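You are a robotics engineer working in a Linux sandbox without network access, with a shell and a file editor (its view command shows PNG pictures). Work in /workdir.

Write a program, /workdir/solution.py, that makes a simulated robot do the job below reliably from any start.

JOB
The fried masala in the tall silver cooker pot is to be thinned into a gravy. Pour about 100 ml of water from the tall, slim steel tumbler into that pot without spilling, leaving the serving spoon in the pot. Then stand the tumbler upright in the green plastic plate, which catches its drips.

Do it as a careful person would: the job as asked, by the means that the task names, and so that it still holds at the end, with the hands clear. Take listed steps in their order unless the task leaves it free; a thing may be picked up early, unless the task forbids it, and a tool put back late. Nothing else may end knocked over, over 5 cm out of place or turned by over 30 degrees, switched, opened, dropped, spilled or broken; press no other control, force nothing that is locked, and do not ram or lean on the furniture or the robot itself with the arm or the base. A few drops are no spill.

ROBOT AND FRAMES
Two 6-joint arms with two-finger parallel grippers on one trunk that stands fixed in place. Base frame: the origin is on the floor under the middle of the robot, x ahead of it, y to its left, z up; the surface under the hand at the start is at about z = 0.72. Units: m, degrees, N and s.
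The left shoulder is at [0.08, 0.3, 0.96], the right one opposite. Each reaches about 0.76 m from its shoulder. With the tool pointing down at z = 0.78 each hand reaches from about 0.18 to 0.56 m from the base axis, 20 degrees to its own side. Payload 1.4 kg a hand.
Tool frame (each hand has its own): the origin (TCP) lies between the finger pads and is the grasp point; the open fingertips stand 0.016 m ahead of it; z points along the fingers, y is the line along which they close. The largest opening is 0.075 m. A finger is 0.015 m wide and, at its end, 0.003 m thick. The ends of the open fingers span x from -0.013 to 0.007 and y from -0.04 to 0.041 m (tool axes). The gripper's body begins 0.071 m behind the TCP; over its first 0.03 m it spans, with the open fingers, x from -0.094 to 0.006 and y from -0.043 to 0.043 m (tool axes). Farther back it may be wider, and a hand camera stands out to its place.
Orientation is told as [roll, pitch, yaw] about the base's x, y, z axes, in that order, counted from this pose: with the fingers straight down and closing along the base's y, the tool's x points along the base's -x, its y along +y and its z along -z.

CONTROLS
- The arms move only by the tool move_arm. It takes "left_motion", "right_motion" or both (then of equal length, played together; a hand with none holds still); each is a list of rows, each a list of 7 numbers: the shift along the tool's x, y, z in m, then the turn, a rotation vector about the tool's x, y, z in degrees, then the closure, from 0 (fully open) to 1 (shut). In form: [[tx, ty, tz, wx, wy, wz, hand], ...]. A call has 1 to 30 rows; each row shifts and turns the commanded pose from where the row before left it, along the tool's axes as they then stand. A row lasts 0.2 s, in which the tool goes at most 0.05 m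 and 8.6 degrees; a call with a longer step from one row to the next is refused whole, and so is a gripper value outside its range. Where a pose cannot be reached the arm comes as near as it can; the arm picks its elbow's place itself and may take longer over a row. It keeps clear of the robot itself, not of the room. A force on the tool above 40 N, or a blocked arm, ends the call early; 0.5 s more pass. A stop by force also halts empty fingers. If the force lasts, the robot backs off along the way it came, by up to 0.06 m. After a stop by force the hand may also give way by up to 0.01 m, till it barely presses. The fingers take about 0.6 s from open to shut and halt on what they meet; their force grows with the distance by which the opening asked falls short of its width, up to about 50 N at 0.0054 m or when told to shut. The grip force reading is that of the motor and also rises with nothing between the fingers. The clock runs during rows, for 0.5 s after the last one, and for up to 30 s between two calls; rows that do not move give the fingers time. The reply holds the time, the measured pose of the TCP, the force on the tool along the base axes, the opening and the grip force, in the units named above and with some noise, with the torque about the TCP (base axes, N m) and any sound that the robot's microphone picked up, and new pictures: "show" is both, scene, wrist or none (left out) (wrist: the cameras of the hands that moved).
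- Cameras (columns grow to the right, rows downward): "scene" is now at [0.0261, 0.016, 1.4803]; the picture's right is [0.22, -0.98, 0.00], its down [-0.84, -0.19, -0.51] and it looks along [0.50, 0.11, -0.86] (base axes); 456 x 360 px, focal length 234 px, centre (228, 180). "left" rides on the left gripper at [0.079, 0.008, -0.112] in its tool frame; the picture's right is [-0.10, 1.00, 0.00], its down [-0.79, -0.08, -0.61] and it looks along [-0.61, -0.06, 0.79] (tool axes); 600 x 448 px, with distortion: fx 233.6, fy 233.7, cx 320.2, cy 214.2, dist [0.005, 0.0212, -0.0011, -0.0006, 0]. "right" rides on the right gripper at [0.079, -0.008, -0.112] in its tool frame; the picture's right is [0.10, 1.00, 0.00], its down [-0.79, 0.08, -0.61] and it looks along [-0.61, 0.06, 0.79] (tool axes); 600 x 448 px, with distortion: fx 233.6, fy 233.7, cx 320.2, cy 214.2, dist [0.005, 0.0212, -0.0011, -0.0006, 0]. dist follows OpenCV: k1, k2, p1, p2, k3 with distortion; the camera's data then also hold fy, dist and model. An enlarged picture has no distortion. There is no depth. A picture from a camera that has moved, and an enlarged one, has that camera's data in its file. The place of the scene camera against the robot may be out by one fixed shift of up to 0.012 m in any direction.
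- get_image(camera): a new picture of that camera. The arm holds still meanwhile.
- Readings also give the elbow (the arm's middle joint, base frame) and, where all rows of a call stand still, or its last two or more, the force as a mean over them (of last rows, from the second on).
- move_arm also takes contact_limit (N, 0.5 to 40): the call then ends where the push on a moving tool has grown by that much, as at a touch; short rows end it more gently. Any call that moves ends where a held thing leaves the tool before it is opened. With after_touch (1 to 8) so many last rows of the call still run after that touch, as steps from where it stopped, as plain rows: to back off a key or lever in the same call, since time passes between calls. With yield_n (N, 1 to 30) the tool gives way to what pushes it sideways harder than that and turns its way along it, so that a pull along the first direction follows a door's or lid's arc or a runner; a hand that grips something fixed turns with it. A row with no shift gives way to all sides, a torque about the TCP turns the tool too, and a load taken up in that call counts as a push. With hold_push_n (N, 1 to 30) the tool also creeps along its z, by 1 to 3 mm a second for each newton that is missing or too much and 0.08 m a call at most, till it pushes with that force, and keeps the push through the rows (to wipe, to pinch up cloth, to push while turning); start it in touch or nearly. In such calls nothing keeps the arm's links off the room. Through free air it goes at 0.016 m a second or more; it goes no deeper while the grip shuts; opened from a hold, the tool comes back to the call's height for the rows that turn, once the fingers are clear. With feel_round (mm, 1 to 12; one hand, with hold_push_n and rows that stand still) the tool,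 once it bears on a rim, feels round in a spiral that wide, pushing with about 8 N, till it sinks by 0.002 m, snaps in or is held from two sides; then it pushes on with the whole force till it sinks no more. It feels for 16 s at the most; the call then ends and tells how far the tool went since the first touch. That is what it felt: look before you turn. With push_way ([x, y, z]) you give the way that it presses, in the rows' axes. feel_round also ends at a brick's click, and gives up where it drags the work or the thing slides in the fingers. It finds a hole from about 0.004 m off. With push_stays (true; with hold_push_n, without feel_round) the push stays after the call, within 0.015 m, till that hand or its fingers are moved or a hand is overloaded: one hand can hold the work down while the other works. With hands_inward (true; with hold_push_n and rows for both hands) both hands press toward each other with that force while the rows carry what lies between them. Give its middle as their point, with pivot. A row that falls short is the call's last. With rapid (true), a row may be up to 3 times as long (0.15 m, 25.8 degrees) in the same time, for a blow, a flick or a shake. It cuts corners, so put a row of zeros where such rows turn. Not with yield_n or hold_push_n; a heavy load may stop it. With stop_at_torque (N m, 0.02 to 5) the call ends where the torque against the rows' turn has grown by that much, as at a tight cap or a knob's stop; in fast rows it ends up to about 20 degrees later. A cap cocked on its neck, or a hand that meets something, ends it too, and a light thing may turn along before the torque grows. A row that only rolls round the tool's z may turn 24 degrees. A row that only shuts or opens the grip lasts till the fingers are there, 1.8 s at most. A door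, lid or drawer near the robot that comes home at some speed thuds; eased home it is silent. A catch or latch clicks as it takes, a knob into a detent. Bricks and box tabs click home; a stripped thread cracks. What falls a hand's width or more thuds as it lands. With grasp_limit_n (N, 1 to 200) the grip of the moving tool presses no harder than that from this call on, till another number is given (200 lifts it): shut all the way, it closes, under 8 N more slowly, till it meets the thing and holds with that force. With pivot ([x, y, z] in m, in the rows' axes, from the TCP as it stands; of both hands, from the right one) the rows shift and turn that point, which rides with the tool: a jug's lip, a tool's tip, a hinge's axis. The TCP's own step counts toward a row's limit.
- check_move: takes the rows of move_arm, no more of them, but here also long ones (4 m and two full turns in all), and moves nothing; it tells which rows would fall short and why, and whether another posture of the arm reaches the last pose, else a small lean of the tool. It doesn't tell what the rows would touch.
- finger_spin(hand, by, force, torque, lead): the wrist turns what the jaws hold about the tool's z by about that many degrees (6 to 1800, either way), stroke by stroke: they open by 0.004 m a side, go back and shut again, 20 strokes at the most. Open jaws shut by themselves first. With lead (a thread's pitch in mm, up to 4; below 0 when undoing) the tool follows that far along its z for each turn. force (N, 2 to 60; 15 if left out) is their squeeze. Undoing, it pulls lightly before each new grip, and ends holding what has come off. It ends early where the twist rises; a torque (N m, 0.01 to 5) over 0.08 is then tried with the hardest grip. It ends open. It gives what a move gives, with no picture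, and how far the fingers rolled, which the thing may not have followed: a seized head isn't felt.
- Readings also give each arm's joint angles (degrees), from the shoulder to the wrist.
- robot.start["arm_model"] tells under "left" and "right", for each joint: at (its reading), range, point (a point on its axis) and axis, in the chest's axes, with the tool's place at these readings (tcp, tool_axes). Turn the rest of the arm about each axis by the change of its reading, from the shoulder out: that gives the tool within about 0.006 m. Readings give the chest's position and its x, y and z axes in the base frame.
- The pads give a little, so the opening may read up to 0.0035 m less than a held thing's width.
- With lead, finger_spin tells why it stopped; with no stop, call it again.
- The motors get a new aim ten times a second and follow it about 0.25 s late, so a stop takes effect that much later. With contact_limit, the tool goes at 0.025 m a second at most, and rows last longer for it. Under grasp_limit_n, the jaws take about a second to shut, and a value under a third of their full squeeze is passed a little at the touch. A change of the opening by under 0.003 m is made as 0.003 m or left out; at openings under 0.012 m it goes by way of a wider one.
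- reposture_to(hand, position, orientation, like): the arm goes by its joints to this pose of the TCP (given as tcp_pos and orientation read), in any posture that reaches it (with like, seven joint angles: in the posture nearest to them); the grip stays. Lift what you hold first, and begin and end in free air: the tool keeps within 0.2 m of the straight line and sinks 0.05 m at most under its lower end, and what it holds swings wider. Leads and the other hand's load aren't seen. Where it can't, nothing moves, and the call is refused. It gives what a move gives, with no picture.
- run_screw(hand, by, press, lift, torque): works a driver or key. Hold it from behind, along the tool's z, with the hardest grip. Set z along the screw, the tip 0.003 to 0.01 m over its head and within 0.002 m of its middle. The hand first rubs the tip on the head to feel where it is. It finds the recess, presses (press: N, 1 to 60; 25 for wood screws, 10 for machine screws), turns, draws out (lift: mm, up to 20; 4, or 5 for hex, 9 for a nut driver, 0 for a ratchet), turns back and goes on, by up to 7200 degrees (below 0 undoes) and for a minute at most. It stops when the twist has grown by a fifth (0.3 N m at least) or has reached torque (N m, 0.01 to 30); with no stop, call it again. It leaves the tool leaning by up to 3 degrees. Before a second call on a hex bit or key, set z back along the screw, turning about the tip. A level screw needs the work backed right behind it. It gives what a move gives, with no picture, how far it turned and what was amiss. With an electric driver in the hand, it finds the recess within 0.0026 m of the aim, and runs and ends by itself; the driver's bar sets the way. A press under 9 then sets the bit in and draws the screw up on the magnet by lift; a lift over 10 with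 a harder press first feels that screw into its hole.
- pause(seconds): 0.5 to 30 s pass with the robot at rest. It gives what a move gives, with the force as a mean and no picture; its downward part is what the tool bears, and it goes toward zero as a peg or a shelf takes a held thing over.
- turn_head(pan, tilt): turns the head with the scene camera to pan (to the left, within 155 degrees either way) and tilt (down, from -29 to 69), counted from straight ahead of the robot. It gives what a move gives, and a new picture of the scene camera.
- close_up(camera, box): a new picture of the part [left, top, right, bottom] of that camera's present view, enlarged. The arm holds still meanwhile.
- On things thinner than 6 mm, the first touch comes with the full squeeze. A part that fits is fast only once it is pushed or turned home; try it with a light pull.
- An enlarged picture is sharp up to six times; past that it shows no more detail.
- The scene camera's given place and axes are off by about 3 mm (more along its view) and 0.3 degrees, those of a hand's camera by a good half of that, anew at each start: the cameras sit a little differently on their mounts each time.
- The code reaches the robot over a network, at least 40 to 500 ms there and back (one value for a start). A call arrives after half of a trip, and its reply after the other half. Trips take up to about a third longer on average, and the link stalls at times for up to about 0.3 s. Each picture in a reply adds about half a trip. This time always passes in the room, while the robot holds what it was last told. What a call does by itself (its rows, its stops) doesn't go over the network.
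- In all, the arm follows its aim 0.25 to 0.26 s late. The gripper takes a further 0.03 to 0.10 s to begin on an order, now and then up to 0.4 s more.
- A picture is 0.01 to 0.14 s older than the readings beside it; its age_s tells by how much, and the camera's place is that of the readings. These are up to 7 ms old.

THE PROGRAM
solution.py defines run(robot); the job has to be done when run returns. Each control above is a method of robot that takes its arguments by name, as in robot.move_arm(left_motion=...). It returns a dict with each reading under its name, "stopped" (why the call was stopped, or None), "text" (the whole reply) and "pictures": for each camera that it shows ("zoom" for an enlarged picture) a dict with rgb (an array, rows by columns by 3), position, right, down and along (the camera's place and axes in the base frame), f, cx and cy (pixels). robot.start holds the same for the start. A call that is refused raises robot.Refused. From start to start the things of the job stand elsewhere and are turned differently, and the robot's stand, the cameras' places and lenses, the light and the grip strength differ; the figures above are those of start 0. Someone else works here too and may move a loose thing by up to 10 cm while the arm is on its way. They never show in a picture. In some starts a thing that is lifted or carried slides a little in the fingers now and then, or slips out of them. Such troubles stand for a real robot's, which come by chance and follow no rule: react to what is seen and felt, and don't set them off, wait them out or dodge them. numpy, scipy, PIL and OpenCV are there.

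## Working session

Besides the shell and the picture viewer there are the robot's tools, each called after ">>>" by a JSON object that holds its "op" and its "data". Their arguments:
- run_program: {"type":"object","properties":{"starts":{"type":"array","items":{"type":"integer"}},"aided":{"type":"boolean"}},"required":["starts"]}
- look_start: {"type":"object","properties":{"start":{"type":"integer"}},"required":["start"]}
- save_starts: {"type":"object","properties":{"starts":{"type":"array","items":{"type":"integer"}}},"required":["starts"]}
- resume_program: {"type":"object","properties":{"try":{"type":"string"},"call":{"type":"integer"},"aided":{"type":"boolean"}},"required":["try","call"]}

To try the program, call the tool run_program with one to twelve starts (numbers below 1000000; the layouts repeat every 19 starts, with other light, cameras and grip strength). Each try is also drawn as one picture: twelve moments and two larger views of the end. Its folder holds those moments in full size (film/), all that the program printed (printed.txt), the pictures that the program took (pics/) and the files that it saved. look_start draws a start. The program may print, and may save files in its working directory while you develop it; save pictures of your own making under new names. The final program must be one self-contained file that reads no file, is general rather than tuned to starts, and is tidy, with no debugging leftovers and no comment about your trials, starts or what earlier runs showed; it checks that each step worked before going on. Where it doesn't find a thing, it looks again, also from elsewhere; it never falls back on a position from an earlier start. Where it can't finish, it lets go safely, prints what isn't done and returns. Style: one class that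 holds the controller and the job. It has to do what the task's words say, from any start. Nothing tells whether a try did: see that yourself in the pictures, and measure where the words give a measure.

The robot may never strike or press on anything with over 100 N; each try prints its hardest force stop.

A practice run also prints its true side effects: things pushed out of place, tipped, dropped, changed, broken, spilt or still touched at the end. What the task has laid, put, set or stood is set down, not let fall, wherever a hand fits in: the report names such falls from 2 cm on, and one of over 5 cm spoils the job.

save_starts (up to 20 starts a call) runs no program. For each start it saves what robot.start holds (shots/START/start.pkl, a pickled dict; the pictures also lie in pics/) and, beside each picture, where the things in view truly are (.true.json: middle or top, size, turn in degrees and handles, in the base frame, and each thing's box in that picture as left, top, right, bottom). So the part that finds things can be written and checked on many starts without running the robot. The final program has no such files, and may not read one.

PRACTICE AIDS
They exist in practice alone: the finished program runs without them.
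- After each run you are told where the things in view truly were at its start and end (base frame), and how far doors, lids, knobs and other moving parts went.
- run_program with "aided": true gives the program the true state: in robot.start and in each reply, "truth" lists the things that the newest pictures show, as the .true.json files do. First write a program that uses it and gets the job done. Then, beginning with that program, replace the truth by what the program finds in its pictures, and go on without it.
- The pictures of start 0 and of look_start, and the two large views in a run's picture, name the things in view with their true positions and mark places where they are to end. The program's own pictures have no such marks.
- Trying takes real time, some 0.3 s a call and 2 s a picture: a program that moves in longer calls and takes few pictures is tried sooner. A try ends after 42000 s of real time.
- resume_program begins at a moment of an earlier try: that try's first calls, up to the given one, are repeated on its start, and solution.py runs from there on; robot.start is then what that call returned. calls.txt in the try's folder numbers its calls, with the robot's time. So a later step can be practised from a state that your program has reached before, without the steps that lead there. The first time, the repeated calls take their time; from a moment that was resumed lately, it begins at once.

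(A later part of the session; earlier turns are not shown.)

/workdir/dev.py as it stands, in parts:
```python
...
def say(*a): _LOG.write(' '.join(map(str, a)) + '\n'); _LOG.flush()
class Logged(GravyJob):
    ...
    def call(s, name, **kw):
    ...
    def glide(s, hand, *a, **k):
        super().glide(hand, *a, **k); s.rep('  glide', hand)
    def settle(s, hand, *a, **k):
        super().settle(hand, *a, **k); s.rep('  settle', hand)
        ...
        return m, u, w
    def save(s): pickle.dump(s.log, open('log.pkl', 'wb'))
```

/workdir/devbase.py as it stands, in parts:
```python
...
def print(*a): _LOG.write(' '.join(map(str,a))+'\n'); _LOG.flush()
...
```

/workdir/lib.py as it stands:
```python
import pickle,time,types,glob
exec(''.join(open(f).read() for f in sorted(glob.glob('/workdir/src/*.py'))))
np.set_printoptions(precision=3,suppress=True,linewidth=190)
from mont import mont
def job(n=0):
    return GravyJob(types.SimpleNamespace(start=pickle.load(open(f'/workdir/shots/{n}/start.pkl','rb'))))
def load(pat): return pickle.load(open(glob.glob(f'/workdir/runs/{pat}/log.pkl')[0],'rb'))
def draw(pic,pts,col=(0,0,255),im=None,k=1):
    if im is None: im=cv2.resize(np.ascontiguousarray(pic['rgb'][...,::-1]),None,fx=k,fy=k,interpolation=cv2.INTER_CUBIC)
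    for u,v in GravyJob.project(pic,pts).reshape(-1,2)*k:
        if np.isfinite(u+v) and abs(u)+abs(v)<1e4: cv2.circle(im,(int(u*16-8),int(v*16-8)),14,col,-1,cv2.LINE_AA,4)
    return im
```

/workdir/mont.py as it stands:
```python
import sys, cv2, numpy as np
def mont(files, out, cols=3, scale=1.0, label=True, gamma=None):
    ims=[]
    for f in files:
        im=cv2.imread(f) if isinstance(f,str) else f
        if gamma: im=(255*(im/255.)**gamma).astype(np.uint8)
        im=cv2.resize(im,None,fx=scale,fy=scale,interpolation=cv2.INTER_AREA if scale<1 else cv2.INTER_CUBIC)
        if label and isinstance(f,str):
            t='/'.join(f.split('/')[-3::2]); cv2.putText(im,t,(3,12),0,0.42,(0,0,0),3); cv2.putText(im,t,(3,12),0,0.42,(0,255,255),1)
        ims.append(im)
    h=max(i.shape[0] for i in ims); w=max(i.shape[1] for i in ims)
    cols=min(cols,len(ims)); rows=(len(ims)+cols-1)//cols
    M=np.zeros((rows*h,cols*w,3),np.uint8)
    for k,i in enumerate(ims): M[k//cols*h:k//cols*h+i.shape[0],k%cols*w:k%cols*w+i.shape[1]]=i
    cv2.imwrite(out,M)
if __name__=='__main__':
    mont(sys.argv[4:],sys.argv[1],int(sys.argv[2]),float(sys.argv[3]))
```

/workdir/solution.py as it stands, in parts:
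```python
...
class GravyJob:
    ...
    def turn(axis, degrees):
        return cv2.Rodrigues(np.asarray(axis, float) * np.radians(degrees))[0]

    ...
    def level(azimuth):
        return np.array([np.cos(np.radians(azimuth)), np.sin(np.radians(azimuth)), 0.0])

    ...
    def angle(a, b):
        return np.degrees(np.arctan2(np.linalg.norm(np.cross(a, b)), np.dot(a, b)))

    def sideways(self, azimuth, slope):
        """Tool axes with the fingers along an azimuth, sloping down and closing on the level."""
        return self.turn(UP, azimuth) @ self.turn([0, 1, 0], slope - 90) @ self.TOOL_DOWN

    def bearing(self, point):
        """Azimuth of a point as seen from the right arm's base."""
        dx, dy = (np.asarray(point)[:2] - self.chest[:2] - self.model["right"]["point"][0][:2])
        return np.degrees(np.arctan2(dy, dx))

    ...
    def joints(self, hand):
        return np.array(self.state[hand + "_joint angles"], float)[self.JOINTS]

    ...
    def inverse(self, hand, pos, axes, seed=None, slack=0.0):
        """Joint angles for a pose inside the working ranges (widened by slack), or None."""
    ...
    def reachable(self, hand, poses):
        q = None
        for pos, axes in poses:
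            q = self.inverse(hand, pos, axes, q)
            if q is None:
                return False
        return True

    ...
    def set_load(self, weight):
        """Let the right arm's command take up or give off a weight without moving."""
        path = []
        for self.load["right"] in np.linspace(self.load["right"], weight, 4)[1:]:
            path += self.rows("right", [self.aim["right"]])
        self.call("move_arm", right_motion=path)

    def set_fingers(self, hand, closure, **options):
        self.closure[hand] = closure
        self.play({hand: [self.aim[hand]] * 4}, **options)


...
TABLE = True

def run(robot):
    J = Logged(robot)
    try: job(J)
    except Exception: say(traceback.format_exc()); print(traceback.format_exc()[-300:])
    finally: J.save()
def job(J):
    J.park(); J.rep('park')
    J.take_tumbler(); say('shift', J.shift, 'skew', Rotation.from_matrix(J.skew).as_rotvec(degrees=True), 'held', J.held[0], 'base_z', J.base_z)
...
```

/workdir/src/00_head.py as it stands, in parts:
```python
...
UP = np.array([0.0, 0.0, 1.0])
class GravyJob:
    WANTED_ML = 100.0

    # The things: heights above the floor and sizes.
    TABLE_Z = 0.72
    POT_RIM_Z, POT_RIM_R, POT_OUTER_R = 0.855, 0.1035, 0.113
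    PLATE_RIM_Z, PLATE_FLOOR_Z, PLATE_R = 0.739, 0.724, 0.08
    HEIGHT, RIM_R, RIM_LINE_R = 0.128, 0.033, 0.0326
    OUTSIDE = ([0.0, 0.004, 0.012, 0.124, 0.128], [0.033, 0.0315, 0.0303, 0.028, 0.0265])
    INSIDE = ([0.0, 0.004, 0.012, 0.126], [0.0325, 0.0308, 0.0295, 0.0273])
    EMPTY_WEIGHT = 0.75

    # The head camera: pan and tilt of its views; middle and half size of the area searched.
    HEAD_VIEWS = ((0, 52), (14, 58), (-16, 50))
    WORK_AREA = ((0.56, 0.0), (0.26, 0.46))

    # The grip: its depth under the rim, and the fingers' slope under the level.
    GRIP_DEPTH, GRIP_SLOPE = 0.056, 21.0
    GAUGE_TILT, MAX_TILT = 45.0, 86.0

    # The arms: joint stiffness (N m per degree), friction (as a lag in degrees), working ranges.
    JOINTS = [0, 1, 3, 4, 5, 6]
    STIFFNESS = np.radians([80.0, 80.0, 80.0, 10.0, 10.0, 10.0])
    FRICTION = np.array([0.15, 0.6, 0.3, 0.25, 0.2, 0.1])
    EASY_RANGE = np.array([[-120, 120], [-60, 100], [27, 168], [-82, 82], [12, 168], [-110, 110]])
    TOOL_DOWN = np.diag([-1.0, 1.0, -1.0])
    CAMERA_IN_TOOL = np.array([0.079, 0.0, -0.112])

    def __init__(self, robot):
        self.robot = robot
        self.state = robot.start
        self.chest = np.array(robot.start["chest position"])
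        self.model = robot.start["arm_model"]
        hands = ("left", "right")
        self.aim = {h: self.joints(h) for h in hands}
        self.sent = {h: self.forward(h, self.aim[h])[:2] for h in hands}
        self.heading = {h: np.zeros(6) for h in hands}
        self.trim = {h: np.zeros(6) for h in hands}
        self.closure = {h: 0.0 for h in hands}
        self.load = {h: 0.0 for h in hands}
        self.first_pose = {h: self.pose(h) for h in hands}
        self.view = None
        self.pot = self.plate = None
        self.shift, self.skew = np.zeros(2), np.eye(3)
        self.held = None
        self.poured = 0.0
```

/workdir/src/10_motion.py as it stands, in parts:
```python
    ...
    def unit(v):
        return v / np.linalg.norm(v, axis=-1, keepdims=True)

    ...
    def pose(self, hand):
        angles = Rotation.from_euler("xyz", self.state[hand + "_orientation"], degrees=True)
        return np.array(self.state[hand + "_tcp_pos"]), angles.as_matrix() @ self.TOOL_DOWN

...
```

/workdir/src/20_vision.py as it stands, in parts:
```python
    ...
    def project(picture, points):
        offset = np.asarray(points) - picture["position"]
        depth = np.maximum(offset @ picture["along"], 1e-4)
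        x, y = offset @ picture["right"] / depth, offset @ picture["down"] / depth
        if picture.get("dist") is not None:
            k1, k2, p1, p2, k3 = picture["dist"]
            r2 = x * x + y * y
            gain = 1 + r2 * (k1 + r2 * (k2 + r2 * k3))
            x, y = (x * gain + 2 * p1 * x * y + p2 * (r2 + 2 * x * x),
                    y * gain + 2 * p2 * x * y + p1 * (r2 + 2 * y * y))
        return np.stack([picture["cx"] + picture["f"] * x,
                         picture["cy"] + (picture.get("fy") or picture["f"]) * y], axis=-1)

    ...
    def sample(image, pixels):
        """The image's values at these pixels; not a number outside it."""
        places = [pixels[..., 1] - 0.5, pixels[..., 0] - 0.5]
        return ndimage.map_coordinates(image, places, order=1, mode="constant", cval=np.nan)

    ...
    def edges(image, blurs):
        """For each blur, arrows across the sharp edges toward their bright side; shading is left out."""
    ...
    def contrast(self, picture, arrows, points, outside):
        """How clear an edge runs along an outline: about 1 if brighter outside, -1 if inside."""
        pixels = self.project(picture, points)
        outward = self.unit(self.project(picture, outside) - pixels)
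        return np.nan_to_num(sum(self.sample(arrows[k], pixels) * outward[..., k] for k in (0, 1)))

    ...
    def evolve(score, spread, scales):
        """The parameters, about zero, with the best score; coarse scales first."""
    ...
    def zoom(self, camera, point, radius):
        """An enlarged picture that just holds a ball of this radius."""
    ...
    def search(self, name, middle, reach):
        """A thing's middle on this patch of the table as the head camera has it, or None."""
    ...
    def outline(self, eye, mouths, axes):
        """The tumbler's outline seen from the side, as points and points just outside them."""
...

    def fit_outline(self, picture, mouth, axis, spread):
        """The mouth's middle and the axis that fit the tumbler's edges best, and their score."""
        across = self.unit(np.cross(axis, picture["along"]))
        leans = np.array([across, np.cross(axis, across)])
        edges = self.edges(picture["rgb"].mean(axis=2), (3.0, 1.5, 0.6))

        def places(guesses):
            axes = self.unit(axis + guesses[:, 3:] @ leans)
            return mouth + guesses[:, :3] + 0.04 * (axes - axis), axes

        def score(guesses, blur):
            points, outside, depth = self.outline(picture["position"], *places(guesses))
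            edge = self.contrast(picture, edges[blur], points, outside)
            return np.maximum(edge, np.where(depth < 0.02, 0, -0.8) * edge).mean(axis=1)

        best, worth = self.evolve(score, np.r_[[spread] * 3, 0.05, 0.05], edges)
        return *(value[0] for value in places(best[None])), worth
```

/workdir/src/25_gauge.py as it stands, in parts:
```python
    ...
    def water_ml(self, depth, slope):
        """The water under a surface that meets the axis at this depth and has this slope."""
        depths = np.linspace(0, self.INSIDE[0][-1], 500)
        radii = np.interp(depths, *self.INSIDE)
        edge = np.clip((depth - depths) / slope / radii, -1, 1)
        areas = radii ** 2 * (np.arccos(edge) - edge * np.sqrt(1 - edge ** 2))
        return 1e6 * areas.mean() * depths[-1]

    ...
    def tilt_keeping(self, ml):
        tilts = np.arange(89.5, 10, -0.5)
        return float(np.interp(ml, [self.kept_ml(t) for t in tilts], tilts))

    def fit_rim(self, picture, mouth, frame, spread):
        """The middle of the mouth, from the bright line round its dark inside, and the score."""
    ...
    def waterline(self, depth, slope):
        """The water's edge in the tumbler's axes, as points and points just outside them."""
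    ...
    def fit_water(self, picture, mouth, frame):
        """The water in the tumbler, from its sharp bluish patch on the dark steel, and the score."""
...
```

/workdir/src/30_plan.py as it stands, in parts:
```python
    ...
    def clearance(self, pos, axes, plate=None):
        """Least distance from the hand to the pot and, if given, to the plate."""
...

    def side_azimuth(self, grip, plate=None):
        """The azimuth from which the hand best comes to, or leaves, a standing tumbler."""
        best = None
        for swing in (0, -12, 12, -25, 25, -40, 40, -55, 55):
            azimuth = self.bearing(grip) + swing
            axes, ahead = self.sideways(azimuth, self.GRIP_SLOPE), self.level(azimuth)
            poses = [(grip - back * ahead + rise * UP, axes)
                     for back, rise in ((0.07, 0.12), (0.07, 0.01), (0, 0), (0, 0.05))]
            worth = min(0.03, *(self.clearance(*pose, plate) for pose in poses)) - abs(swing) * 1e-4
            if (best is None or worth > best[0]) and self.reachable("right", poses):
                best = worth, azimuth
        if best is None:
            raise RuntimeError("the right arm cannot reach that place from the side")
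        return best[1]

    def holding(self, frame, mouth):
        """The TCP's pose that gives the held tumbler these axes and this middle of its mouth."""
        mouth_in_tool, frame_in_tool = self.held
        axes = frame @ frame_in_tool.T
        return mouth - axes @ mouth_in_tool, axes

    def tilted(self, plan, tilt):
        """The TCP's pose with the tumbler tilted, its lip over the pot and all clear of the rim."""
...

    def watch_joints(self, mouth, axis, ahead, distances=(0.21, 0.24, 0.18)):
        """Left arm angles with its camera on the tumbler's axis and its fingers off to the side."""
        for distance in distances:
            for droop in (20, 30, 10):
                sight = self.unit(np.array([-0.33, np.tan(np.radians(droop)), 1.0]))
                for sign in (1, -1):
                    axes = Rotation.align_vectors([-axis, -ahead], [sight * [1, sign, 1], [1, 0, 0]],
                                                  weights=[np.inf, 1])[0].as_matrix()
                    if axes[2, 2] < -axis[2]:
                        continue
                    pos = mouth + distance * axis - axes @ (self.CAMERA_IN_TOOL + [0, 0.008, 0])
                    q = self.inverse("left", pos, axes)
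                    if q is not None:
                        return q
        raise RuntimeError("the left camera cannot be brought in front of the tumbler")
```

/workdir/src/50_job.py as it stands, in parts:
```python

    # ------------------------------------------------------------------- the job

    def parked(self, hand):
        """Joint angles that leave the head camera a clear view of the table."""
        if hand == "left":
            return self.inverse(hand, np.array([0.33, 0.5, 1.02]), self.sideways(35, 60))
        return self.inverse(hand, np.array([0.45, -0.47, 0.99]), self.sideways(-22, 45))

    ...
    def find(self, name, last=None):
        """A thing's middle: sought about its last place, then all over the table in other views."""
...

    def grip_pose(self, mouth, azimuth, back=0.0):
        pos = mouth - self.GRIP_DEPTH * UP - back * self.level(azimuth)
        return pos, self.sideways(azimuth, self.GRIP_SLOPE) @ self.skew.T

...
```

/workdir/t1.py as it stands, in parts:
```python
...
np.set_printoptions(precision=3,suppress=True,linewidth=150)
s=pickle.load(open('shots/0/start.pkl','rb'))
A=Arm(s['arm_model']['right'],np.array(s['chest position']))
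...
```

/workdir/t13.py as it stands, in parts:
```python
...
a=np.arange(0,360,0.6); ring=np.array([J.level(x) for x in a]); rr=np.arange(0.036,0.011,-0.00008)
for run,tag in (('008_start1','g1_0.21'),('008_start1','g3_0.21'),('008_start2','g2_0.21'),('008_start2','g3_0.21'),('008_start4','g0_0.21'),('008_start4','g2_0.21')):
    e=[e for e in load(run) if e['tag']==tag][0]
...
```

View /tmp/m.png

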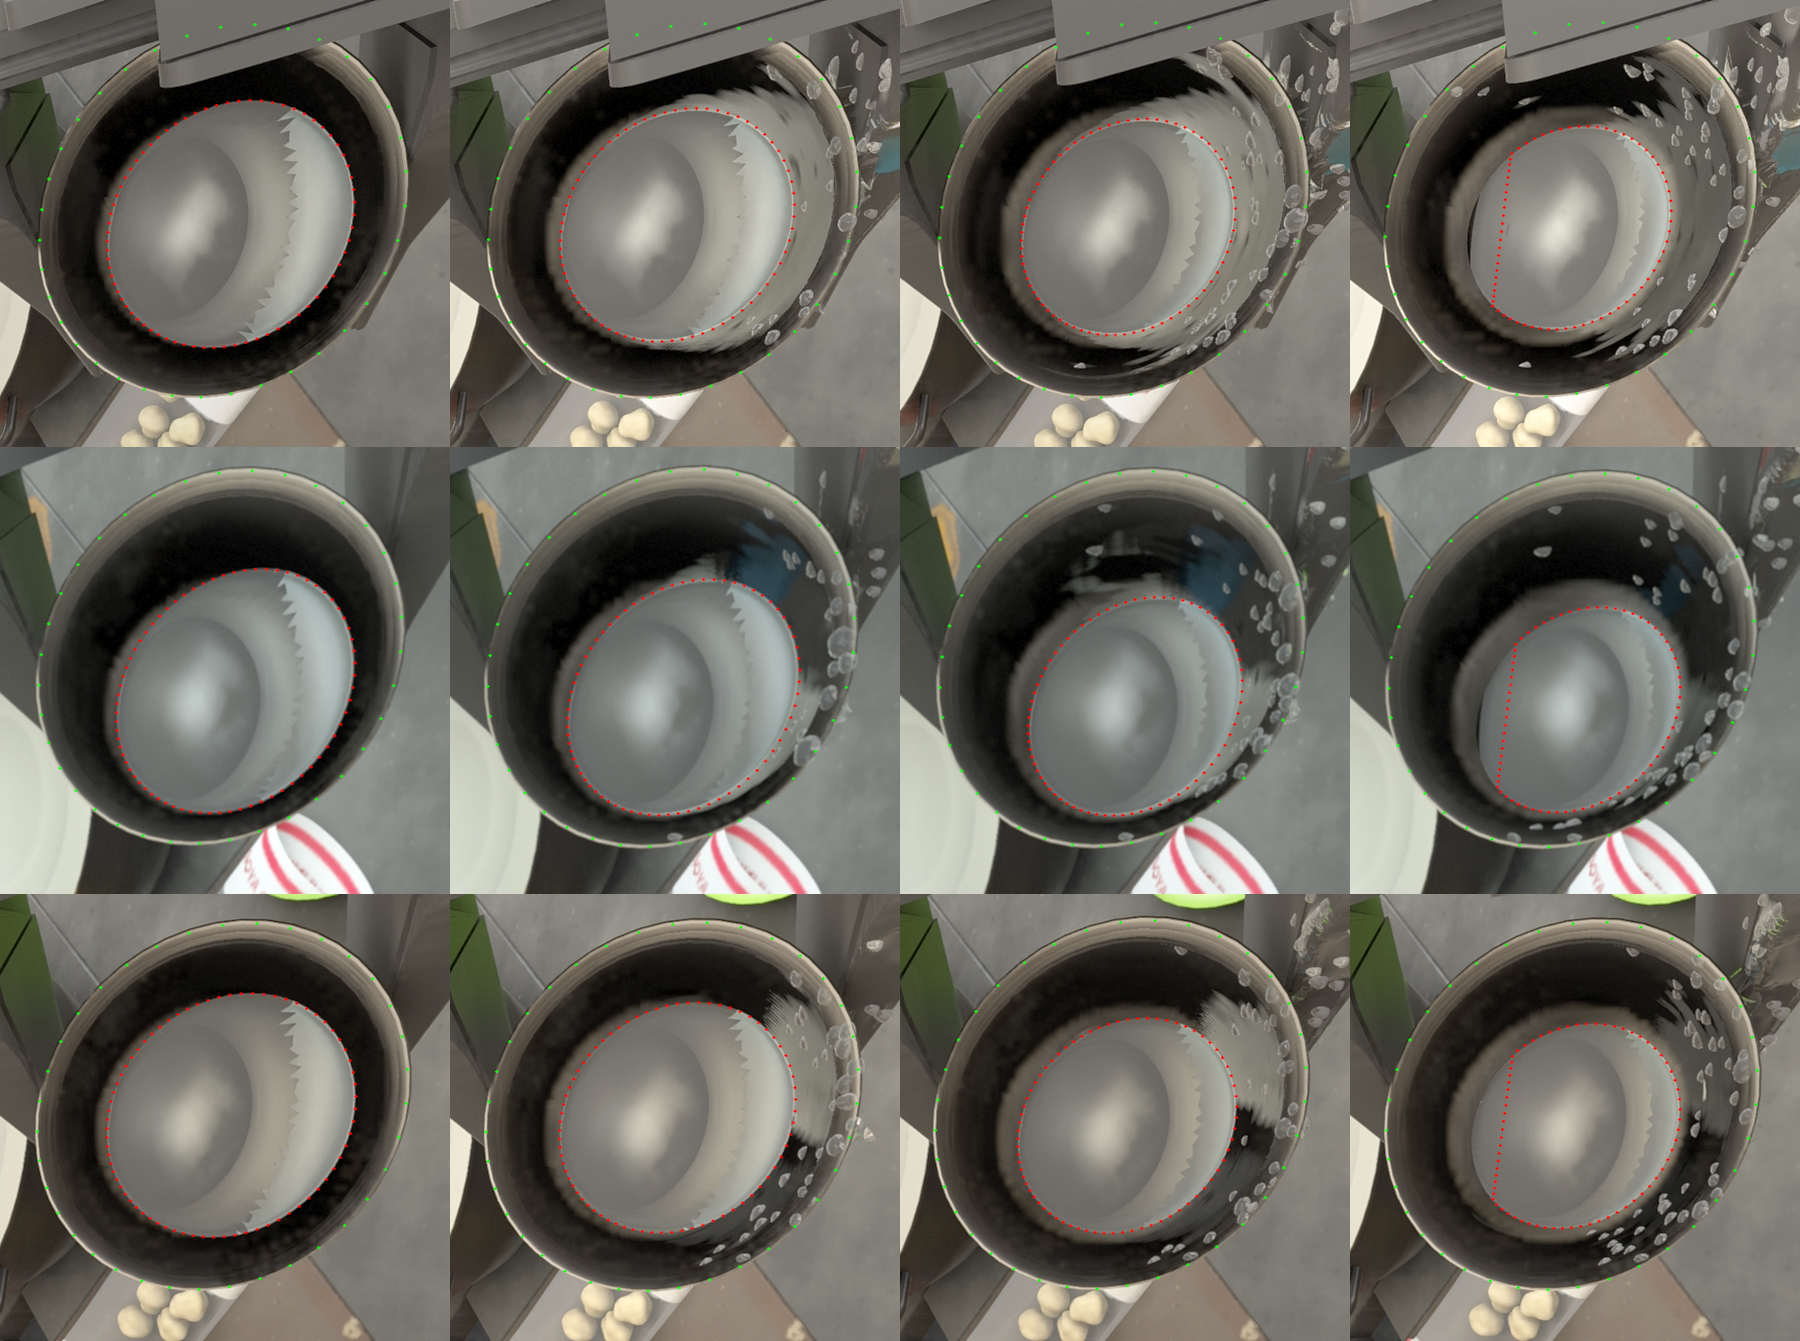

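```bash
cd /workdir; cat > t14.py <<'EOF'
from lib import *
import sys,re
from multiprocessing import Pool
J=job()
REP={'008_start1':93,'008_start2':81,'008_start4':83}
A=[(run,e) for run in REP for e in load(run) if re.match('g',e['tag']) and e['cam']=='left']
def f(a):
    run,e=a
    pic=e['pics']['zoom']; J.state=e['read']; p,R=J.pose('right'); m0,F=e['m'],R@e['held'][1]
    m,w=J.fit_rim(pic,m0,F,0.002); ml,w2=J.fit_water(pic,m,F); b,pts,d,s=J.last
    G=F@Rotation.from_rotvec([*b[1:],0]).as_matrix()
    P,O=[m+x[0]@G.T for x in J.waterline(np.array([d]),s)]
    uv=J.project(pic,P); n=J.unit(J.project(pic,O)-uv); ts=np.arange(-7,7.01,0.1)
    ar=J.edges(pic['rgb'][...,2],(0.8,))[0.8]
    Q=uv[:,None]+ts[None,:,None]*n[:,None]
    v=-sum(J.sample(ar[k],Q)*n[:,None,k] for k in (0,1))
    k=(v-0.02*np.abs(ts)).argmax(1); q=Q[np.arange(len(k)),k]; ok=v.max(1)>0.4
    rays=J.unit(np.array(pic['along'])+((q[:,:1]-pic['cx'])*pic['right']+(q[:,1:]-pic['cy'])*pic['down'])/pic['f'])
    return dict(run=run,tag=e['tag'],eye=(pic['position']-m)@F,rays=rays[ok]@F,d=d,eps=b[1:],s=s,f=pic['f'])
J.INSIDE=([0.0,0.004,0.012,0.126],[0.0325,0.0308,0.0296,0.0265])
with Pool() as P: D=P.map(f,A)
keys=sorted({(d['run'],d['tag'][:2]) for d in D})
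def unpack(x):
    J.INSIDE=([0.0,0.004,0.012,x[2]*1e-3],[0.0325,0.0308,x[0]*1e-3,x[1]*1e-3])
    return dict(zip(keys,x[3:3+len(keys)]*1e-3)),x[3+len(keys):].reshape(-1,4)
def res(x,w=0):
    dep,E=unpack(x); out=[]
    for d,e in zip(D,E):
        G=Rotation.from_rotvec([*e[:2],0]).as_matrix(); eye,r=d['eye']@G,d['rays']@G; s=d['s']+e[2:]; d0=dep[d['run'],d['tag'][:2]]
        nrm=np.r_[-s,1.0]; t=(-d0-eye@nrm)/(r@nrm); P=eye+t[:,None]*r
        wall=np.hypot(P[:,0],P[:,1])-(x[0]+(x[1]-x[0])*(-P[:,2]*1e3-12)/(x[2]-12))*1e-3
        out+=[np.maximum(wall,(-P[:,2]-x[2]*1e-3)/np.linalg.norm(s))*d['f']/t,e[2:]/0.03]
    if w: out.append(w*np.array([J.water_ml(dep[r,'g0'],1)-J.water_ml(dep[r,'g3'],1)-REP[r] for r in REP]))
    return np.concatenate(out)
x0=np.r_[29.6,26.5,126,[1e3*np.mean([d['d'] for d in D if (d['run'],d['tag'][:2])==k]) for k in keys],np.concatenate([[*d['eps'],0,0] for d in D])]
for w in (0,3):
    r=optimize.least_squares(res,x0,loss='soft_l1',f_scale=0.4,x_scale='jac',args=(w,)); dep,E=unpack(r.x)
    print(r.x[:3],'rms',np.median(np.abs(r.fun)),r.cost)
    for run in REP: print(run,[round(dep[run,g]*1e3,1) for g in('g0','g1','g2','g3')],[round(J.water_ml(dep[run,g],1),1) for g in('g0','g1','g2','g3')],round(J.water_ml(dep[run,'g0'],1)-J.water_ml(dep[run,'g3'],1),1),REP[run],[round(J.tilt_keeping(J.water_ml(dep[run,g],1)),1) for g in('g1','g2','g3')])
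EOF
python3 t14.py
```

```text
[ 28.428  26.888 130.731] rms 0.2256648638250368 154.43338522796273
008_start1 [np.float64(58.4), np.float64(71.8), np.float64(91.4), np.float64(105.6)] [np.float64(170.4), np.float64(138.1), np.float64(91.6), np.float64(58.4)] 112.1 93 [65.9, 71.7, 76.5]
008_start2 [np.float64(62.3), np.float64(72.5), np.float64(90.2), np.float64(105.1)] [np.float64(161.1), np.float64(136.5), np.float64(94.3), np.float64(59.5)] 101.6 81 [66.1, 71.4, 76.3]
008_start4 [np.float64(61.6), np.float64(76.4), np.float64(91.5), np.float64(104.5)] [np.float64(162.6), np.float64(127.2), np.float64(91.3), np.float64(60.8)] 101.8 83 [67.2, 71.8, 76.1]
[ 29.145  25.883 122.121] rms 0.24822699154131217 175.72236575687796
008_start1 [np.float64(59.0), np.float64(70.5), np.float64(87.3), np.float64(99.2)] [np.float64(143.7), np.float64(116.3), np.float64(77.3), np.float64(50.6)] 93.1 93 [65.7, 71.4, 75.5]
008_start2 [np.float64(63.3), np.float64(71.7), np.float64(86.7), np.float64(98.4)] [np.float64(133.4), np.float64(113.3), np.float64(78.6), np.float64(52.3)] 81.1 81 [66.2, 71.2, 75.2]
008_start4 [np.float64(61.8), np.float64(74.4), np.float64(87.4), np.float64(98.0)] [np.float64(136.9), np.float64(106.9), np.float64(77.0), np.float64(53.3)] 83.6 83 [67.0, 71.4, 75.0]
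```

```bash
cd /workdir; python3 - <<'EOF'
import pickle
s=pickle.load(open('shots/0/start.pkl','rb')); print(s['arm_model']['right']['range'])
s=open('src/00_head.py').read()
s=s.replace("INSIDE = ([0.0, 0.004, 0.012, 0.126], [0.0325, 0.0308, 0.0295, 0.0273])","INSIDE = ([0.0, 0.004, 0.012, 0.122], [0.0325, 0.0305, 0.02915, 0.0259])")
s=s.replace('''    # The grip: its depth under the rim, and the fingers' slope under the level.
    GRIP_DEPTH, GRIP_SLOPE = 0.056, 21.0
    GAUGE_TILT, MAX_TILT = 45.0, 86.0
''','''    # The grip: how far under the rim and short of the axis, and the fingers' slope.
    GRIP_DEPTH, GRIP_SHORT, GRIP_SLOPE = 0.056, 0.004, 21.0
    # The hand's ways to and from a standing tumbler, as (back, up, slope) from the grip.
    APPROACH = ((0.075, 0.14, 40), (0.07, 0.01, GRIP_SLOPE), (0.0, 0.0, GRIP_SLOPE))
    RETREAT = ((0.03, 0.008, 26), (0.07, 0.03, 40), (0.075, 0.14, 45))
    CARRY_Z = 0.965

    # Pouring: tilts from upright, and about how much further than level with the lip water needs.
    GAUGE_TILT, MAX_TILT, CLING = 45.0, 87.0, 4.0
''')
s=s.replace('''        self.pot = self.plate = None
''','''        self.pot = self.plate = self.station = None
''').replace('''        self.poured = 0.0
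''','''        self.table_z = self.TABLE_Z
        self.full = self.left = None
''')
open('src/00_head.py','w').write(s)

s=open('src/20_vision.py').read()
a=s.index('    def fit_outline')
s=s[:a]+'''    def fit_outline(self, mouth, frame, spread):
        """The tumbler's mouth and axis as the right camera has them, or None.

        The spread tells how far off the guess may be: along the frame's axes, then in degrees
        about its level ones.
        """
        picture = self.zoom("right", mouth - 0.06 * frame[:, 2], 0.088 + 1.5 * spread[2])
        edges = self.edges(picture["rgb"].mean(axis=2), (4.0, 1.8, 0.8))

        def places(guesses):
            axes = Rotation.from_rotvec(guesses[:, 3:] @ frame.T[:2], degrees=True).apply(frame[:, 2])
            return mouth + guesses[:, :3] @ frame.T + self.GRIP_DEPTH * (axes - frame[:, 2]), axes

        def score(guesses, blur):
            points, outside, depth = self.outline(picture["position"], *places(guesses))
            edge = self.contrast(picture, edges[blur], points, outside)
            return np.maximum(edge, np.where(depth < 0.02, 0, -0.8) * edge).mean(axis=1)

        best, worth = self.evolve(score, np.array(spread), edges)
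        self.last = picture, best, worth, [value[0] for value in places(best[None])]
        return [value[0] for value in places(best[None])] if worth > 0.25 else None
'''
open('src/20_vision.py','w').write(s)

s=open('src/30_plan.py').read()
a=s.index('    def side_azimuth'); b=s.index('    def holding')
s=s[:a]+'''    def way(self, mouth, azimuth, steps):
        """The TCP's poses beside a standing tumbler, for steps of (back, up, slope)."""
        return [(mouth + (up - self.GRIP_DEPTH) * UP - (back + self.GRIP_SHORT) * self.level(azimuth),
                 self.sideways(azimuth, slope) @ self.skew.T) for back, up, slope in steps]

    def side_azimuth(self, mouth, steps, plate=None):
        """The azimuth from which the hand takes these steps best."""
        best = None
        for swing in (0, -12, 12, -25, 25, -40, 40, -55, 55):
            azimuth = self.bearing(mouth) + swing
            poses = self.way(mouth, azimuth, steps)
            worth = min(0.03, *(self.clearance(*pose, plate) for pose in poses)) - abs(swing) * 1e-4
            if (best is None or worth > best[0]) and self.reachable("right", poses):
                best = worth, azimuth
        if best is None:
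            raise RuntimeError("the right arm cannot reach that place from the side")
        return best[1]

'''+s[b:]
a=s.index('    def watch_joints')
s=s[:a]+'''    def watch_joints(self, mouth, axis, ahead, distance):
        """Left arm angles with its camera on the tumbler's axis and its fingers aside, or None."""
        for droop in (20, 30, 10, 0):
            sight = self.unit(np.array([-0.33, np.tan(np.radians(droop)), 1.0]))
            axes = Rotation.align_vectors([-axis, -ahead], [sight, [1, 0, 0]],
                                          weights=[np.inf, 1])[0].as_matrix()
            q = self.inverse("left", mouth + distance * axis - axes @ self.LEFT_CAMERA, axes)
            if q is not None:
                return q
        return None
'''
open('src/30_plan.py','w').write(s)
s=open('src/00_head.py').read().replace("CAMERA_IN_TOOL = np.array([0.079, 0.0, -0.112])","LEFT_CAMERA = np.array([0.079, 0.008, -0.112])")
open('src/00_head.py','w').write(s)

s=open('src/50_job.py').read()
a=s.index('    def grip_pose')
s=s[:a].replace('''    # ------------------------------------------------------------------- the job
''','''    # ------------------------------------------------------------ looking around
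''')+'''    # -------------------------------------------------------- taking the tumbler

    def gripping(self):
        return self.closure["right"] > 0 and 0.048 < self.state["right_gripper_width"] < 0.069

    def in_hand(self):
        """The held tumbler's mouth and axes."""
        pos, axes = self.pose("right")
        return pos + axes @ self.held[0], axes @ self.held[1]

    def sight_standing(self, spread, level=False):
        """Correct the station by the right camera; the upright tumbler shows the hand's skew."""
        (mouth, azimuth), (pos, axes) = self.station, self.pose("right")
        to_seen = axes @ self.skew.T @ axes.T
        seen = self.fit_outline(pos + to_seen @ (mouth - pos), to_seen @ self.turn(UP, azimuth), spread)
        if seen is None:
            raise RuntimeError("the hand's camera does not show the tumbler where it was")
        if level:
            self.skew = Rotation.align_vectors([axes.T @ UP], [axes.T @ seen[1]])[0].as_matrix()
        middle = pos + axes @ self.skew @ axes.T @ (seen[0] - self.GRIP_DEPTH * seen[1] - pos)
        self.station = middle + self.GRIP_DEPTH * UP, azimuth

    def sight_held(self):
        """Check that the tumbler is still held, and measure how it now sits in the fingers."""
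        if not self.gripping():
            raise RuntimeError("the tumbler is no longer in the fingers")
        (mouth, frame), (pos, axes) = self.held, self.pose("right")
        axes = axes @ self.skew.T
        seen = self.fit_outline(pos + axes @ mouth, axes @ frame, (0.002, 0.0015, 0.008, 0.7, 2.5))
        if seen is not None:
            lean = Rotation.align_vectors([axes.T @ seen[1]], [frame[:, 2]])[0].as_matrix()
            self.held = axes.T @ (seen[0] - pos), lean @ frame

    def hover_by_tumbler(self):
        """Bring the open hand over its way in, following the tumbler if it is moved meanwhile."""
        self.shift, self.skew = np.zeros(2), np.eye(3)
        self.pot, self.plate = self.find("pot"), self.find("plate")
        place = self.find("tumbler")
        for _ in range(3):
            mouth = np.r_[place, self.TABLE_Z + self.HEIGHT]
            self.station = mouth, self.side_azimuth(mouth, self.APPROACH, self.plate)
            self.swing({"right": self.inverse("right", *self.way(*self.station, self.APPROACH)[0], slack=6)})
            now = self.search("tumbler", place, (0.125, 0.125))
            if now is None or np.linalg.norm(now - place) < 0.006:
                return place
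            place = now
        raise RuntimeError("the tumbler does not stay in one place")

    def grasp(self):
        place = self.hover_by_tumbler()
        self.glide("right", self.way(*self.station, self.APPROACH[1:2]))
        for back, spread in ((0.048, (0.012, 0.012, 0.008, 3.0, 3.0)), (0.022, (0.004, 0.005, 0.003, 1.5, 1.5)),
                             (0.0, (0.002, 0.003, 0.002, 1.0, 1.0))):
            self.settle("right")
            self.sight_standing(spread, level=back > 0)
            self.glide("right", self.way(*self.station, [(back, 0, self.GRIP_SLOPE)]), speed=0.04)
        self.settle("right")
        self.sight_standing((0.0015, 0.002, 0.0015, 1.0, 1.0))
        self.set_fingers("right", 1.0, grasp_limit_n=40)
        if not self.gripping():
            raise RuntimeError("the fingers did not close on the tumbler")
        (mouth, azimuth), (pos, axes) = self.station, self.pose("right")
        self.held = axes.T @ (mouth - pos), axes.T @ self.turn(UP, azimuth)
        self.table_z = mouth[2] - self.HEIGHT
        if np.linalg.norm(mouth[:2] - place) < 0.03:
            self.shift = mouth[:2] - place
            self.pot, self.plate = self.pot + self.shift, self.plate + self.shift
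        self.set_load(self.weight())
        self.glide("right", [(pos + 0.03 * UP, axes)], speed=0.04)
        self.sight_held()
        self.glide("right", [(np.r_[pos[:2], self.CARRY_Z], axes)])

    def take_tumbler(self):
        for tries_left in (3, 2, 1, 0):
            try:
                return self.grasp()
            except RuntimeError:
                self.let_go()
                if not tries_left:
                    raise

    # ------------------------------------------------------------------- pouring

    def weight(self):
        return self.EMPTY_WEIGHT + 0.0098 * (150 if self.left is None else self.left)

    def tilt(self):
        return self.angle(self.in_hand()[1][:, 2], UP)

    def tilt_to(self, plan, goal, spin=15.0):
        now = self.tilt()
        tilts = np.linspace(now, goal, 2 + int(abs(goal - now) / 8))[1:]
        self.glide("right", [self.tilted(plan, t) for t in tilts], spin=spin)

    def move_over_pot(self):
        """Bring the tumbler to its gauging tilt over the pot as it stands now; gives the plan."""
        self.pot = self.find("pot", self.pot)
        for _ in range(3):
            plan = self.plan_pour()
            self.glide("right", [self.tilted(plan, min(self.tilt(), self.GAUGE_TILT))])
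            self.tilt_to(plan, self.GAUGE_TILT, spin=25)
            if not self.pot_moved():
                return plan
        raise RuntimeError("the pot does not stay in one place")

    def pot_moved(self):
        now = self.find("pot", self.pot)
        moved = np.linalg.norm(now - self.pot) > 0.008
        if moved:
            self.pot = now
        return moved

    def gauge(self, plan, expected=None):
        """The water in the tumbler; an unclear or unexpected reading is taken again."""
        self.closure["left"], readings = 1.0, []
        for distance in (0.21, 0.17, 0.25):
            mouth, frame = self.in_hand()
            q = self.watch_joints(mouth, frame[:, 2], self.level(plan["azimuth"]), distance)
            if q is None:
                continue
            self.swing({"left": q})
            self.call("pause", seconds=1.0)
            mouth, frame = self.in_hand()
            mouth = self.fit_rim(self.zoom("left", mouth, 0.075), mouth, frame, 0.013)[0]
            picture = self.zoom("left", mouth, 0.043)
            mouth, rim_worth = self.fit_rim(picture, mouth, frame, 0.002)
            ml, water_worth = self.fit_water(picture, mouth, frame)
            if rim_worth > 0.35 and water_worth > 0.3:
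                if water_worth > 0.5 and expected is not None and abs(ml - expected) < 15:
                    return ml
                agreeing = [other for other in readings if abs(other - ml) < 6]
                if agreeing:
                    return float(np.mean(agreeing + [ml]))
                readings.append(ml)
        raise RuntimeError("the water in the tumbler cannot be measured")

    def tip(self, plan, goal):
        """Tilt slowly to this angle, let the water run and tilt back; gives the angle reached."""
        self.tilt_to(plan, self.tilt_keeping(self.left))
        asked = goal - 0.3
        for _ in range(3):
            self.tilt_to(plan, asked, spin=3.0)
            if self.tilt() > goal - 0.2:
                break
            asked += goal - self.tilt()
        self.call("pause", seconds=4.0)
        reached = self.tilt()
        self.tilt_to(plan, self.GAUGE_TILT)
        return reached

    def pour(self):
        """Pour in stages; each reading shows how much further the tumbler has to tilt."""
        plan = self.move_over_pot()
        self.full = self.left = self.gauge(plan)
        cling = self.CLING
        for share in (0.65, 1.0, 1.0, 1.0, 1.0):
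            missing = self.WANTED_ML - (self.full - self.left)
            if missing < 5:
                break
            self.sight_held()
            if self.pot_moved():
                self.swing({"left": self.parked("left")})
                plan = self.move_over_pot()
            wanted = self.left - share * missing
            reached = self.tip(plan, min(self.tilt_keeping(wanted) + cling, self.MAX_TILT))
            before, self.left = self.left, self.gauge(plan, wanted)
            self.load["right"] = self.weight()
            cling = reached - self.tilt_keeping(self.left) if before - self.left > 3 else cling + 1.5
        if abs(self.full - self.left - self.WANTED_ML) > 15:
            raise RuntimeError(f"{self.full - self.left:.0f} ml were poured")

    # ------------------------------------------------------ setting the tumbler down

    def carry_to(self, place, floor_z):
        """Bring the tumbler upright, high above a place, then near it."""
        mouth = np.r_[place, floor_z + self.HEIGHT]
        self.station = mouth, self.side_azimuth(mouth, self.APPROACH[-1:] + self.RETREAT)
        pos, axes = self.holding(self.turn(UP, self.station[1]), mouth)
        self.glide("right", [(np.r_[pos[:2], self.CARRY_Z], axes), (pos + 0.04 * UP, axes)])
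        self.settle("right")
        self.sight_held()

    def lower(self):
        """Lower the tumbler at the station until the hand no longer follows its aim."""
        pos, axes = self.holding(self.turn(UP, self.station[1]), self.station[0])
        lags = []
        for height in np.arange(0.02, -0.035, -0.004):
            self.glide("right", [(pos + height * UP, axes)], speed=0.025)
            lags.append(self.pose("right")[0][2] - pos[2] - height)
            if lags[-1] > min(lags) + 0.007:
                return
        raise RuntimeError("the tumbler did not touch down")

    def upright(self):
        """Take the left hand away and raise the tumbler, upright, clear of the pot."""
        self.swing({"left": self.parked("left")})
        (pos, axes), frame = self.pose("right"), self.in_hand()[1]
        upright = Rotation.align_vectors([UP], [frame[:, 2]])[0].as_matrix() @ axes
        back = 0.06 * self.level(self.bearing(pos)) if self.tilt() > 20 else 0.0
        self.glide("right", [(np.r_[pos[:2], self.CARRY_Z + 0.01] - back, upright)])

    def let_go(self):
        """Open the right hand, after setting down what it holds, and park it."""
        if self.gripping() and self.pose("right")[0][2] > self.station[0][2] - self.GRIP_DEPTH + 0.02:
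            self.upright()
            self.carry_to(self.station[0][:2], self.station[0][2] - self.HEIGHT)
            self.lower()
        self.release()

    def release(self):
        self.aim["right"], self.heading["right"] = self.joints("right"), np.zeros(6)
        self.set_load(0.0)
        self.set_fingers("right", 0.0)
        pos = self.pose("right")[0]
        if pos[2] < 0.9:
            mouth, azimuth = self.station
            back = (mouth - pos) @ self.level(azimuth) - self.GRIP_SHORT
            if back < 0.02:
                mouth = pos + self.GRIP_DEPTH * UP + self.GRIP_SHORT * self.level(azimuth)
            self.glide("right", self.way(mouth, azimuth, [s for s in self.RETREAT if s[0] > min(back, 0.06)]),
                       speed=0.07)
        self.swing({"right": self.parked("right")})

    def stand_in_plate(self):
        for _ in range(3):
            if not self.gripping():
                self.take_tumbler()
            self.upright()
            self.plate = self.find("plate", self.plate)
            self.carry_to(self.plate, self.table_z + self.PLATE_FLOOR_Z - self.TABLE_Z)
            now = self.search("plate", self.plate - self.shift, (0.02, 0.02))
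            if now is None or np.linalg.norm(now + self.shift - self.plate) > 0.008:
                continue
            self.lower()
            self.release()
            self.plate = self.find("plate", self.plate)
            if np.linalg.norm(self.find("tumbler", self.plate) - self.plate) < 0.028:
                return
        raise RuntimeError("it was not seen standing in the plate")

    # ------------------------------------------------------------------- the job

    def attempt(self, what, *steps):
        try:
            for step in steps:
                step()
        except (RuntimeError, self.robot.Refused) as trouble:
            print(f"Not done: {what} ({trouble}).")
            return False
        return True

    def run(self):
        if not self.attempt("the whole job", self.park, self.take_tumbler):
            return
        if self.attempt("pouring about 100 ml into the pot", self.pour):
            print(f"Poured {self.full - self.left:.0f} ml into the pot.")
        if self.attempt("standing the tumbler in the plate", self.stand_in_plate):
            print("The tumbler stands in the plate.")
        else:
            self.attempt("putting the tumbler down", self.let_go)
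'''
open('src/50_job.py','w').write(s)

s=open('dev.py').read()
a=s.index('    def fit_outline'); b=s.index('    def save')
s=s[:a]+'''    def fit_outline(s, mouth, frame, spread):
        r = super().fit_outline(mouth, frame, spread); p, R = s.pose('right'); pic, b, w, (m, u) = s.last
        s.log[-1]['fit'] = (mouth, frame, spread, m, u, w)
        t = s.T.get('steel tumbler', {})
        say('outline', s.log[-1]['via'][3], 'd', (b[:3] * 1000).round(1), 'lean', b[3:].round(1), 'score', round(w, 2), 'tool', (R.T @ (m - p) * 1000).round(1), 'mouth', m, 'true', t.get('centre'), t.get('tilt'))
        return r
    def fit_rim(s, pic, mouth, frame, spread):
        m, w = super().fit_rim(pic, mouth, frame, spread); s.log[-1].update(m=mouth, frame=frame, rim=(m, w, spread))
        say('   rim', (frame.T @ (m - mouth) * 1000).round(1), round(w, 2)); return m, w
    def fit_water(s, pic, mouth, frame):
        ml, w = super().fit_water(pic, mouth, frame); s.log[-1].update(tag='g', water=(ml, w, s.last[1]))
        say('water', round(ml, 1), 'score', round(w, 2), 'eps', np.degrees(s.last[0][1:]).round(1), 'D', round(np.linalg.norm(mouth - pic['position']), 3), 'true tilt', s.T.get('steel tumbler', {}).get('tilt')); return ml, w
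    def tip(s, plan, goal):
        r = super().tip(plan, goal); say('tip goal', round(goal, 2), 'reached', round(r, 2)); return r
    def plan_pour(s):
        if TABLE: s.pot = np.array([0.55, 0.0])
        r = super().plan_pour(); say('plan', s.pot, r); return r
    def pot_moved(s): return False if TABLE else super().pot_moved()
    def let_go(s):
        say('LETGO', traceback.format_exc()[-400:]); super().let_go()
    def attempt(s, what, *steps):
        def wrap(f):
            def g():
                try: f()
                except Exception: say('TROUBLE', traceback.format_exc()[-900:]); raise
            return g
        return super().attempt(what, *map(wrap, steps))
'''+s[b:]+'''

def run(robot):
    J = Logged(robot)
    try: J.run()
    finally: J.save()
'''
open('dev.py','w').write(s)
EOF
cat > build.sh <<'EOF'
#!/bin/sh
# build.sh dev [True]  |  build.sh final
cd /workdir
if [ "$1" = final ]; then (cat src/*.py; printf '\n\ndef run(robot):\n    GravyJob(robot).run()\n') | grep -v 'self\.last = ' > solution.py
else (cat src/*.py; echo "TABLE = ${2:-False}"; cat dev.py) > solution.py; fi
python3 -c "import ast;ast.parse(open('/workdir/solution.py').read())"; wc -l solution.py
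EOF
chmod +x build.sh; ./build.sh dev; cat > t5.py <<'EOF'
from lib import *
J=job(); R=J.sideways(0,J.GRIP_SLOPE); J.held=(R.T@np.array([J.GRIP_SHORT,0,J.GRIP_DEPTH]),R.T)
for pot in [(0.63,0.25),(0.645,0.26),(0.63,0.2),(0.58,0.25),(0.58,0.2),(0.53,0.25),(0.53,0.2),(0.58,0.15),(0.48,0.15),(0.45,0.3),(0.68,0.15)]:
    J.pot=np.array(pot)
    try: pl=J.plan_pour()
    except RuntimeError as e: print(pot,e); continue
    p,A=J.tilted(pl,45); m=p+A@J.held[0]; u=A@J.held[1][:,2]
    W=[J.watch_joints(m,u,J.level(pl['azimuth']),d) for d in (0.21,0.17,0.25)]
    up=Rotation.align_vectors([UP],[u])[0].as_matrix()@A
    print(pot,round(pl['azimuth']-J.bearing(J.pot)),pl['twist'],np.linalg.norm(pl['offset']).round(3),pl['back'],[w if w is None else w[[2,4]].round() for w in W],J.inverse('right',np.r_[p[:2],0.975]-0.06*J.level(J.bearing(p)),up))
J.pot=np.array([0.53,0.2])
for steps in (J.APPROACH,J.APPROACH[-1:]+J.RETREAT):
  for x in (0.33,0.38,0.42,0.47,0.55,0.65,0.72,0.76,0.8):
    o=[]
    for y in (-0.43,-0.35,-0.25,-0.15,-0.07,0.0,0.05):
        g=np.array([x,y,0.848])
        try: o.append('%4d'%round(J.side_azimuth(g,steps)-J.bearing(g)))
        except RuntimeError: o.append('   X')
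    print(x,*o)
EOF
python3 t5.py
```

```text
[[-148.0, 173.0], [-88.0, 118.0], [0.0, 0.0], [2.0, 175.0], [-88.0, 88.0], [2.0, 178.0], [-118.0, 118.0]]
961 solution.py
(0.63, 0.25) 5 4 0.056 0.0 [array([52., 27.]), array([50., 29.]), array([51., 25.])] [34.425 52.16  55.768  4.113 72.723 -6.858]
(0.645, 0.26) 5 0 0.063 0.02 [array([29., 31.]), array([27., 33.]), array([55., 25.])] [35.057 48.5   62.523  0.534 77.235 -4.99 ]
(0.63, 0.2) 5 12 0.032 0.02 [array([51., 29.]), array([48., 31.]), array([51., 27.])] [ 29.226  46.345  65.768   1.589  63.063 -11.249]
(0.58, 0.25) 5 12 0.032 0.02 [array([62., 31.]), array([63., 33.]), array([60., 30.])] [ 34.547  45.992  66.389   1.326  63.037 -11.262]
(0.58, 0.2) 5 15 0.023 0.0 [array([51., 32.]), array([50., 34.]), array([48., 30.])] [ 30.999  45.658  66.743   2.161  59.552 -13.042]
(0.53, 0.25) 5 15 0.023 0.0 [array([75., 31.]), array([76., 33.]), array([72., 29.])] [ 36.655  46.201  65.791   2.557  59.596 -13.018]
(0.53, 0.2) 5 15 0.023 0.0 [array([78., 33.]), array([78., 35.]), array([76., 32.])] [ 33.018  37.265  81.012  -3.496  58.756 -13.467]
(0.58, 0.15) 5 15 0.023 0.0 [array([51., 34.]), array([49., 36.]), array([50., 32.])] [ 27.157  37.589  80.477  -3.295  58.791 -13.448]
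(0.48, 0.15) 5 15 0.023 0.0 [array([98., 38.]), array([98., 40.]), array([96., 36.])] [ 31.051  22.856 103.206 -10.701  56.79  -14.554]
(0.45, 0.3) 5 15 0.023 0.0 [array([97., 29.]), array([100.,  31.]), array([92., 27.])] [ 43.964  44.158  69.36    1.076  59.429 -13.107]
(0.68, 0.15) 5 10 0.042 0.0 [None, None, None] [24.779 50.688 58.143  4.329 65.667 -9.998]
0.33  -40  -40  -40  -40  -40  -25  -12
0.38  -40  -40  -40  -40  -25  -12    0
0.42  -25  -40  -40  -25  -25    0    0
0.47  -12  -25  -25  -12    0    0   25
0.55    0    0    0    0    0    0   55
0.65    0    0    0    0    0    0   25
0.72    0    0    0    0    0    0    X
0.76    0    0    0    0    0    X    X
0.8    X    0    0    X    X    X    X
0.33  -40  -40  -40  -40  -25    0    0
0.38  -25  -40  -40  -25    0    0    0
0.42  -12  -25  -25  -12    0    0    0
0.47    0    0    0    0    0    0   25
0.55    0    0    0    0    0    0   40
0.65    0    0    0    0    0    0   25
0.72    0    0    0    0    0    X    X
0.76    0    0    0    0    X    X    X
0.8    X    X    X    X    X    X    X
```

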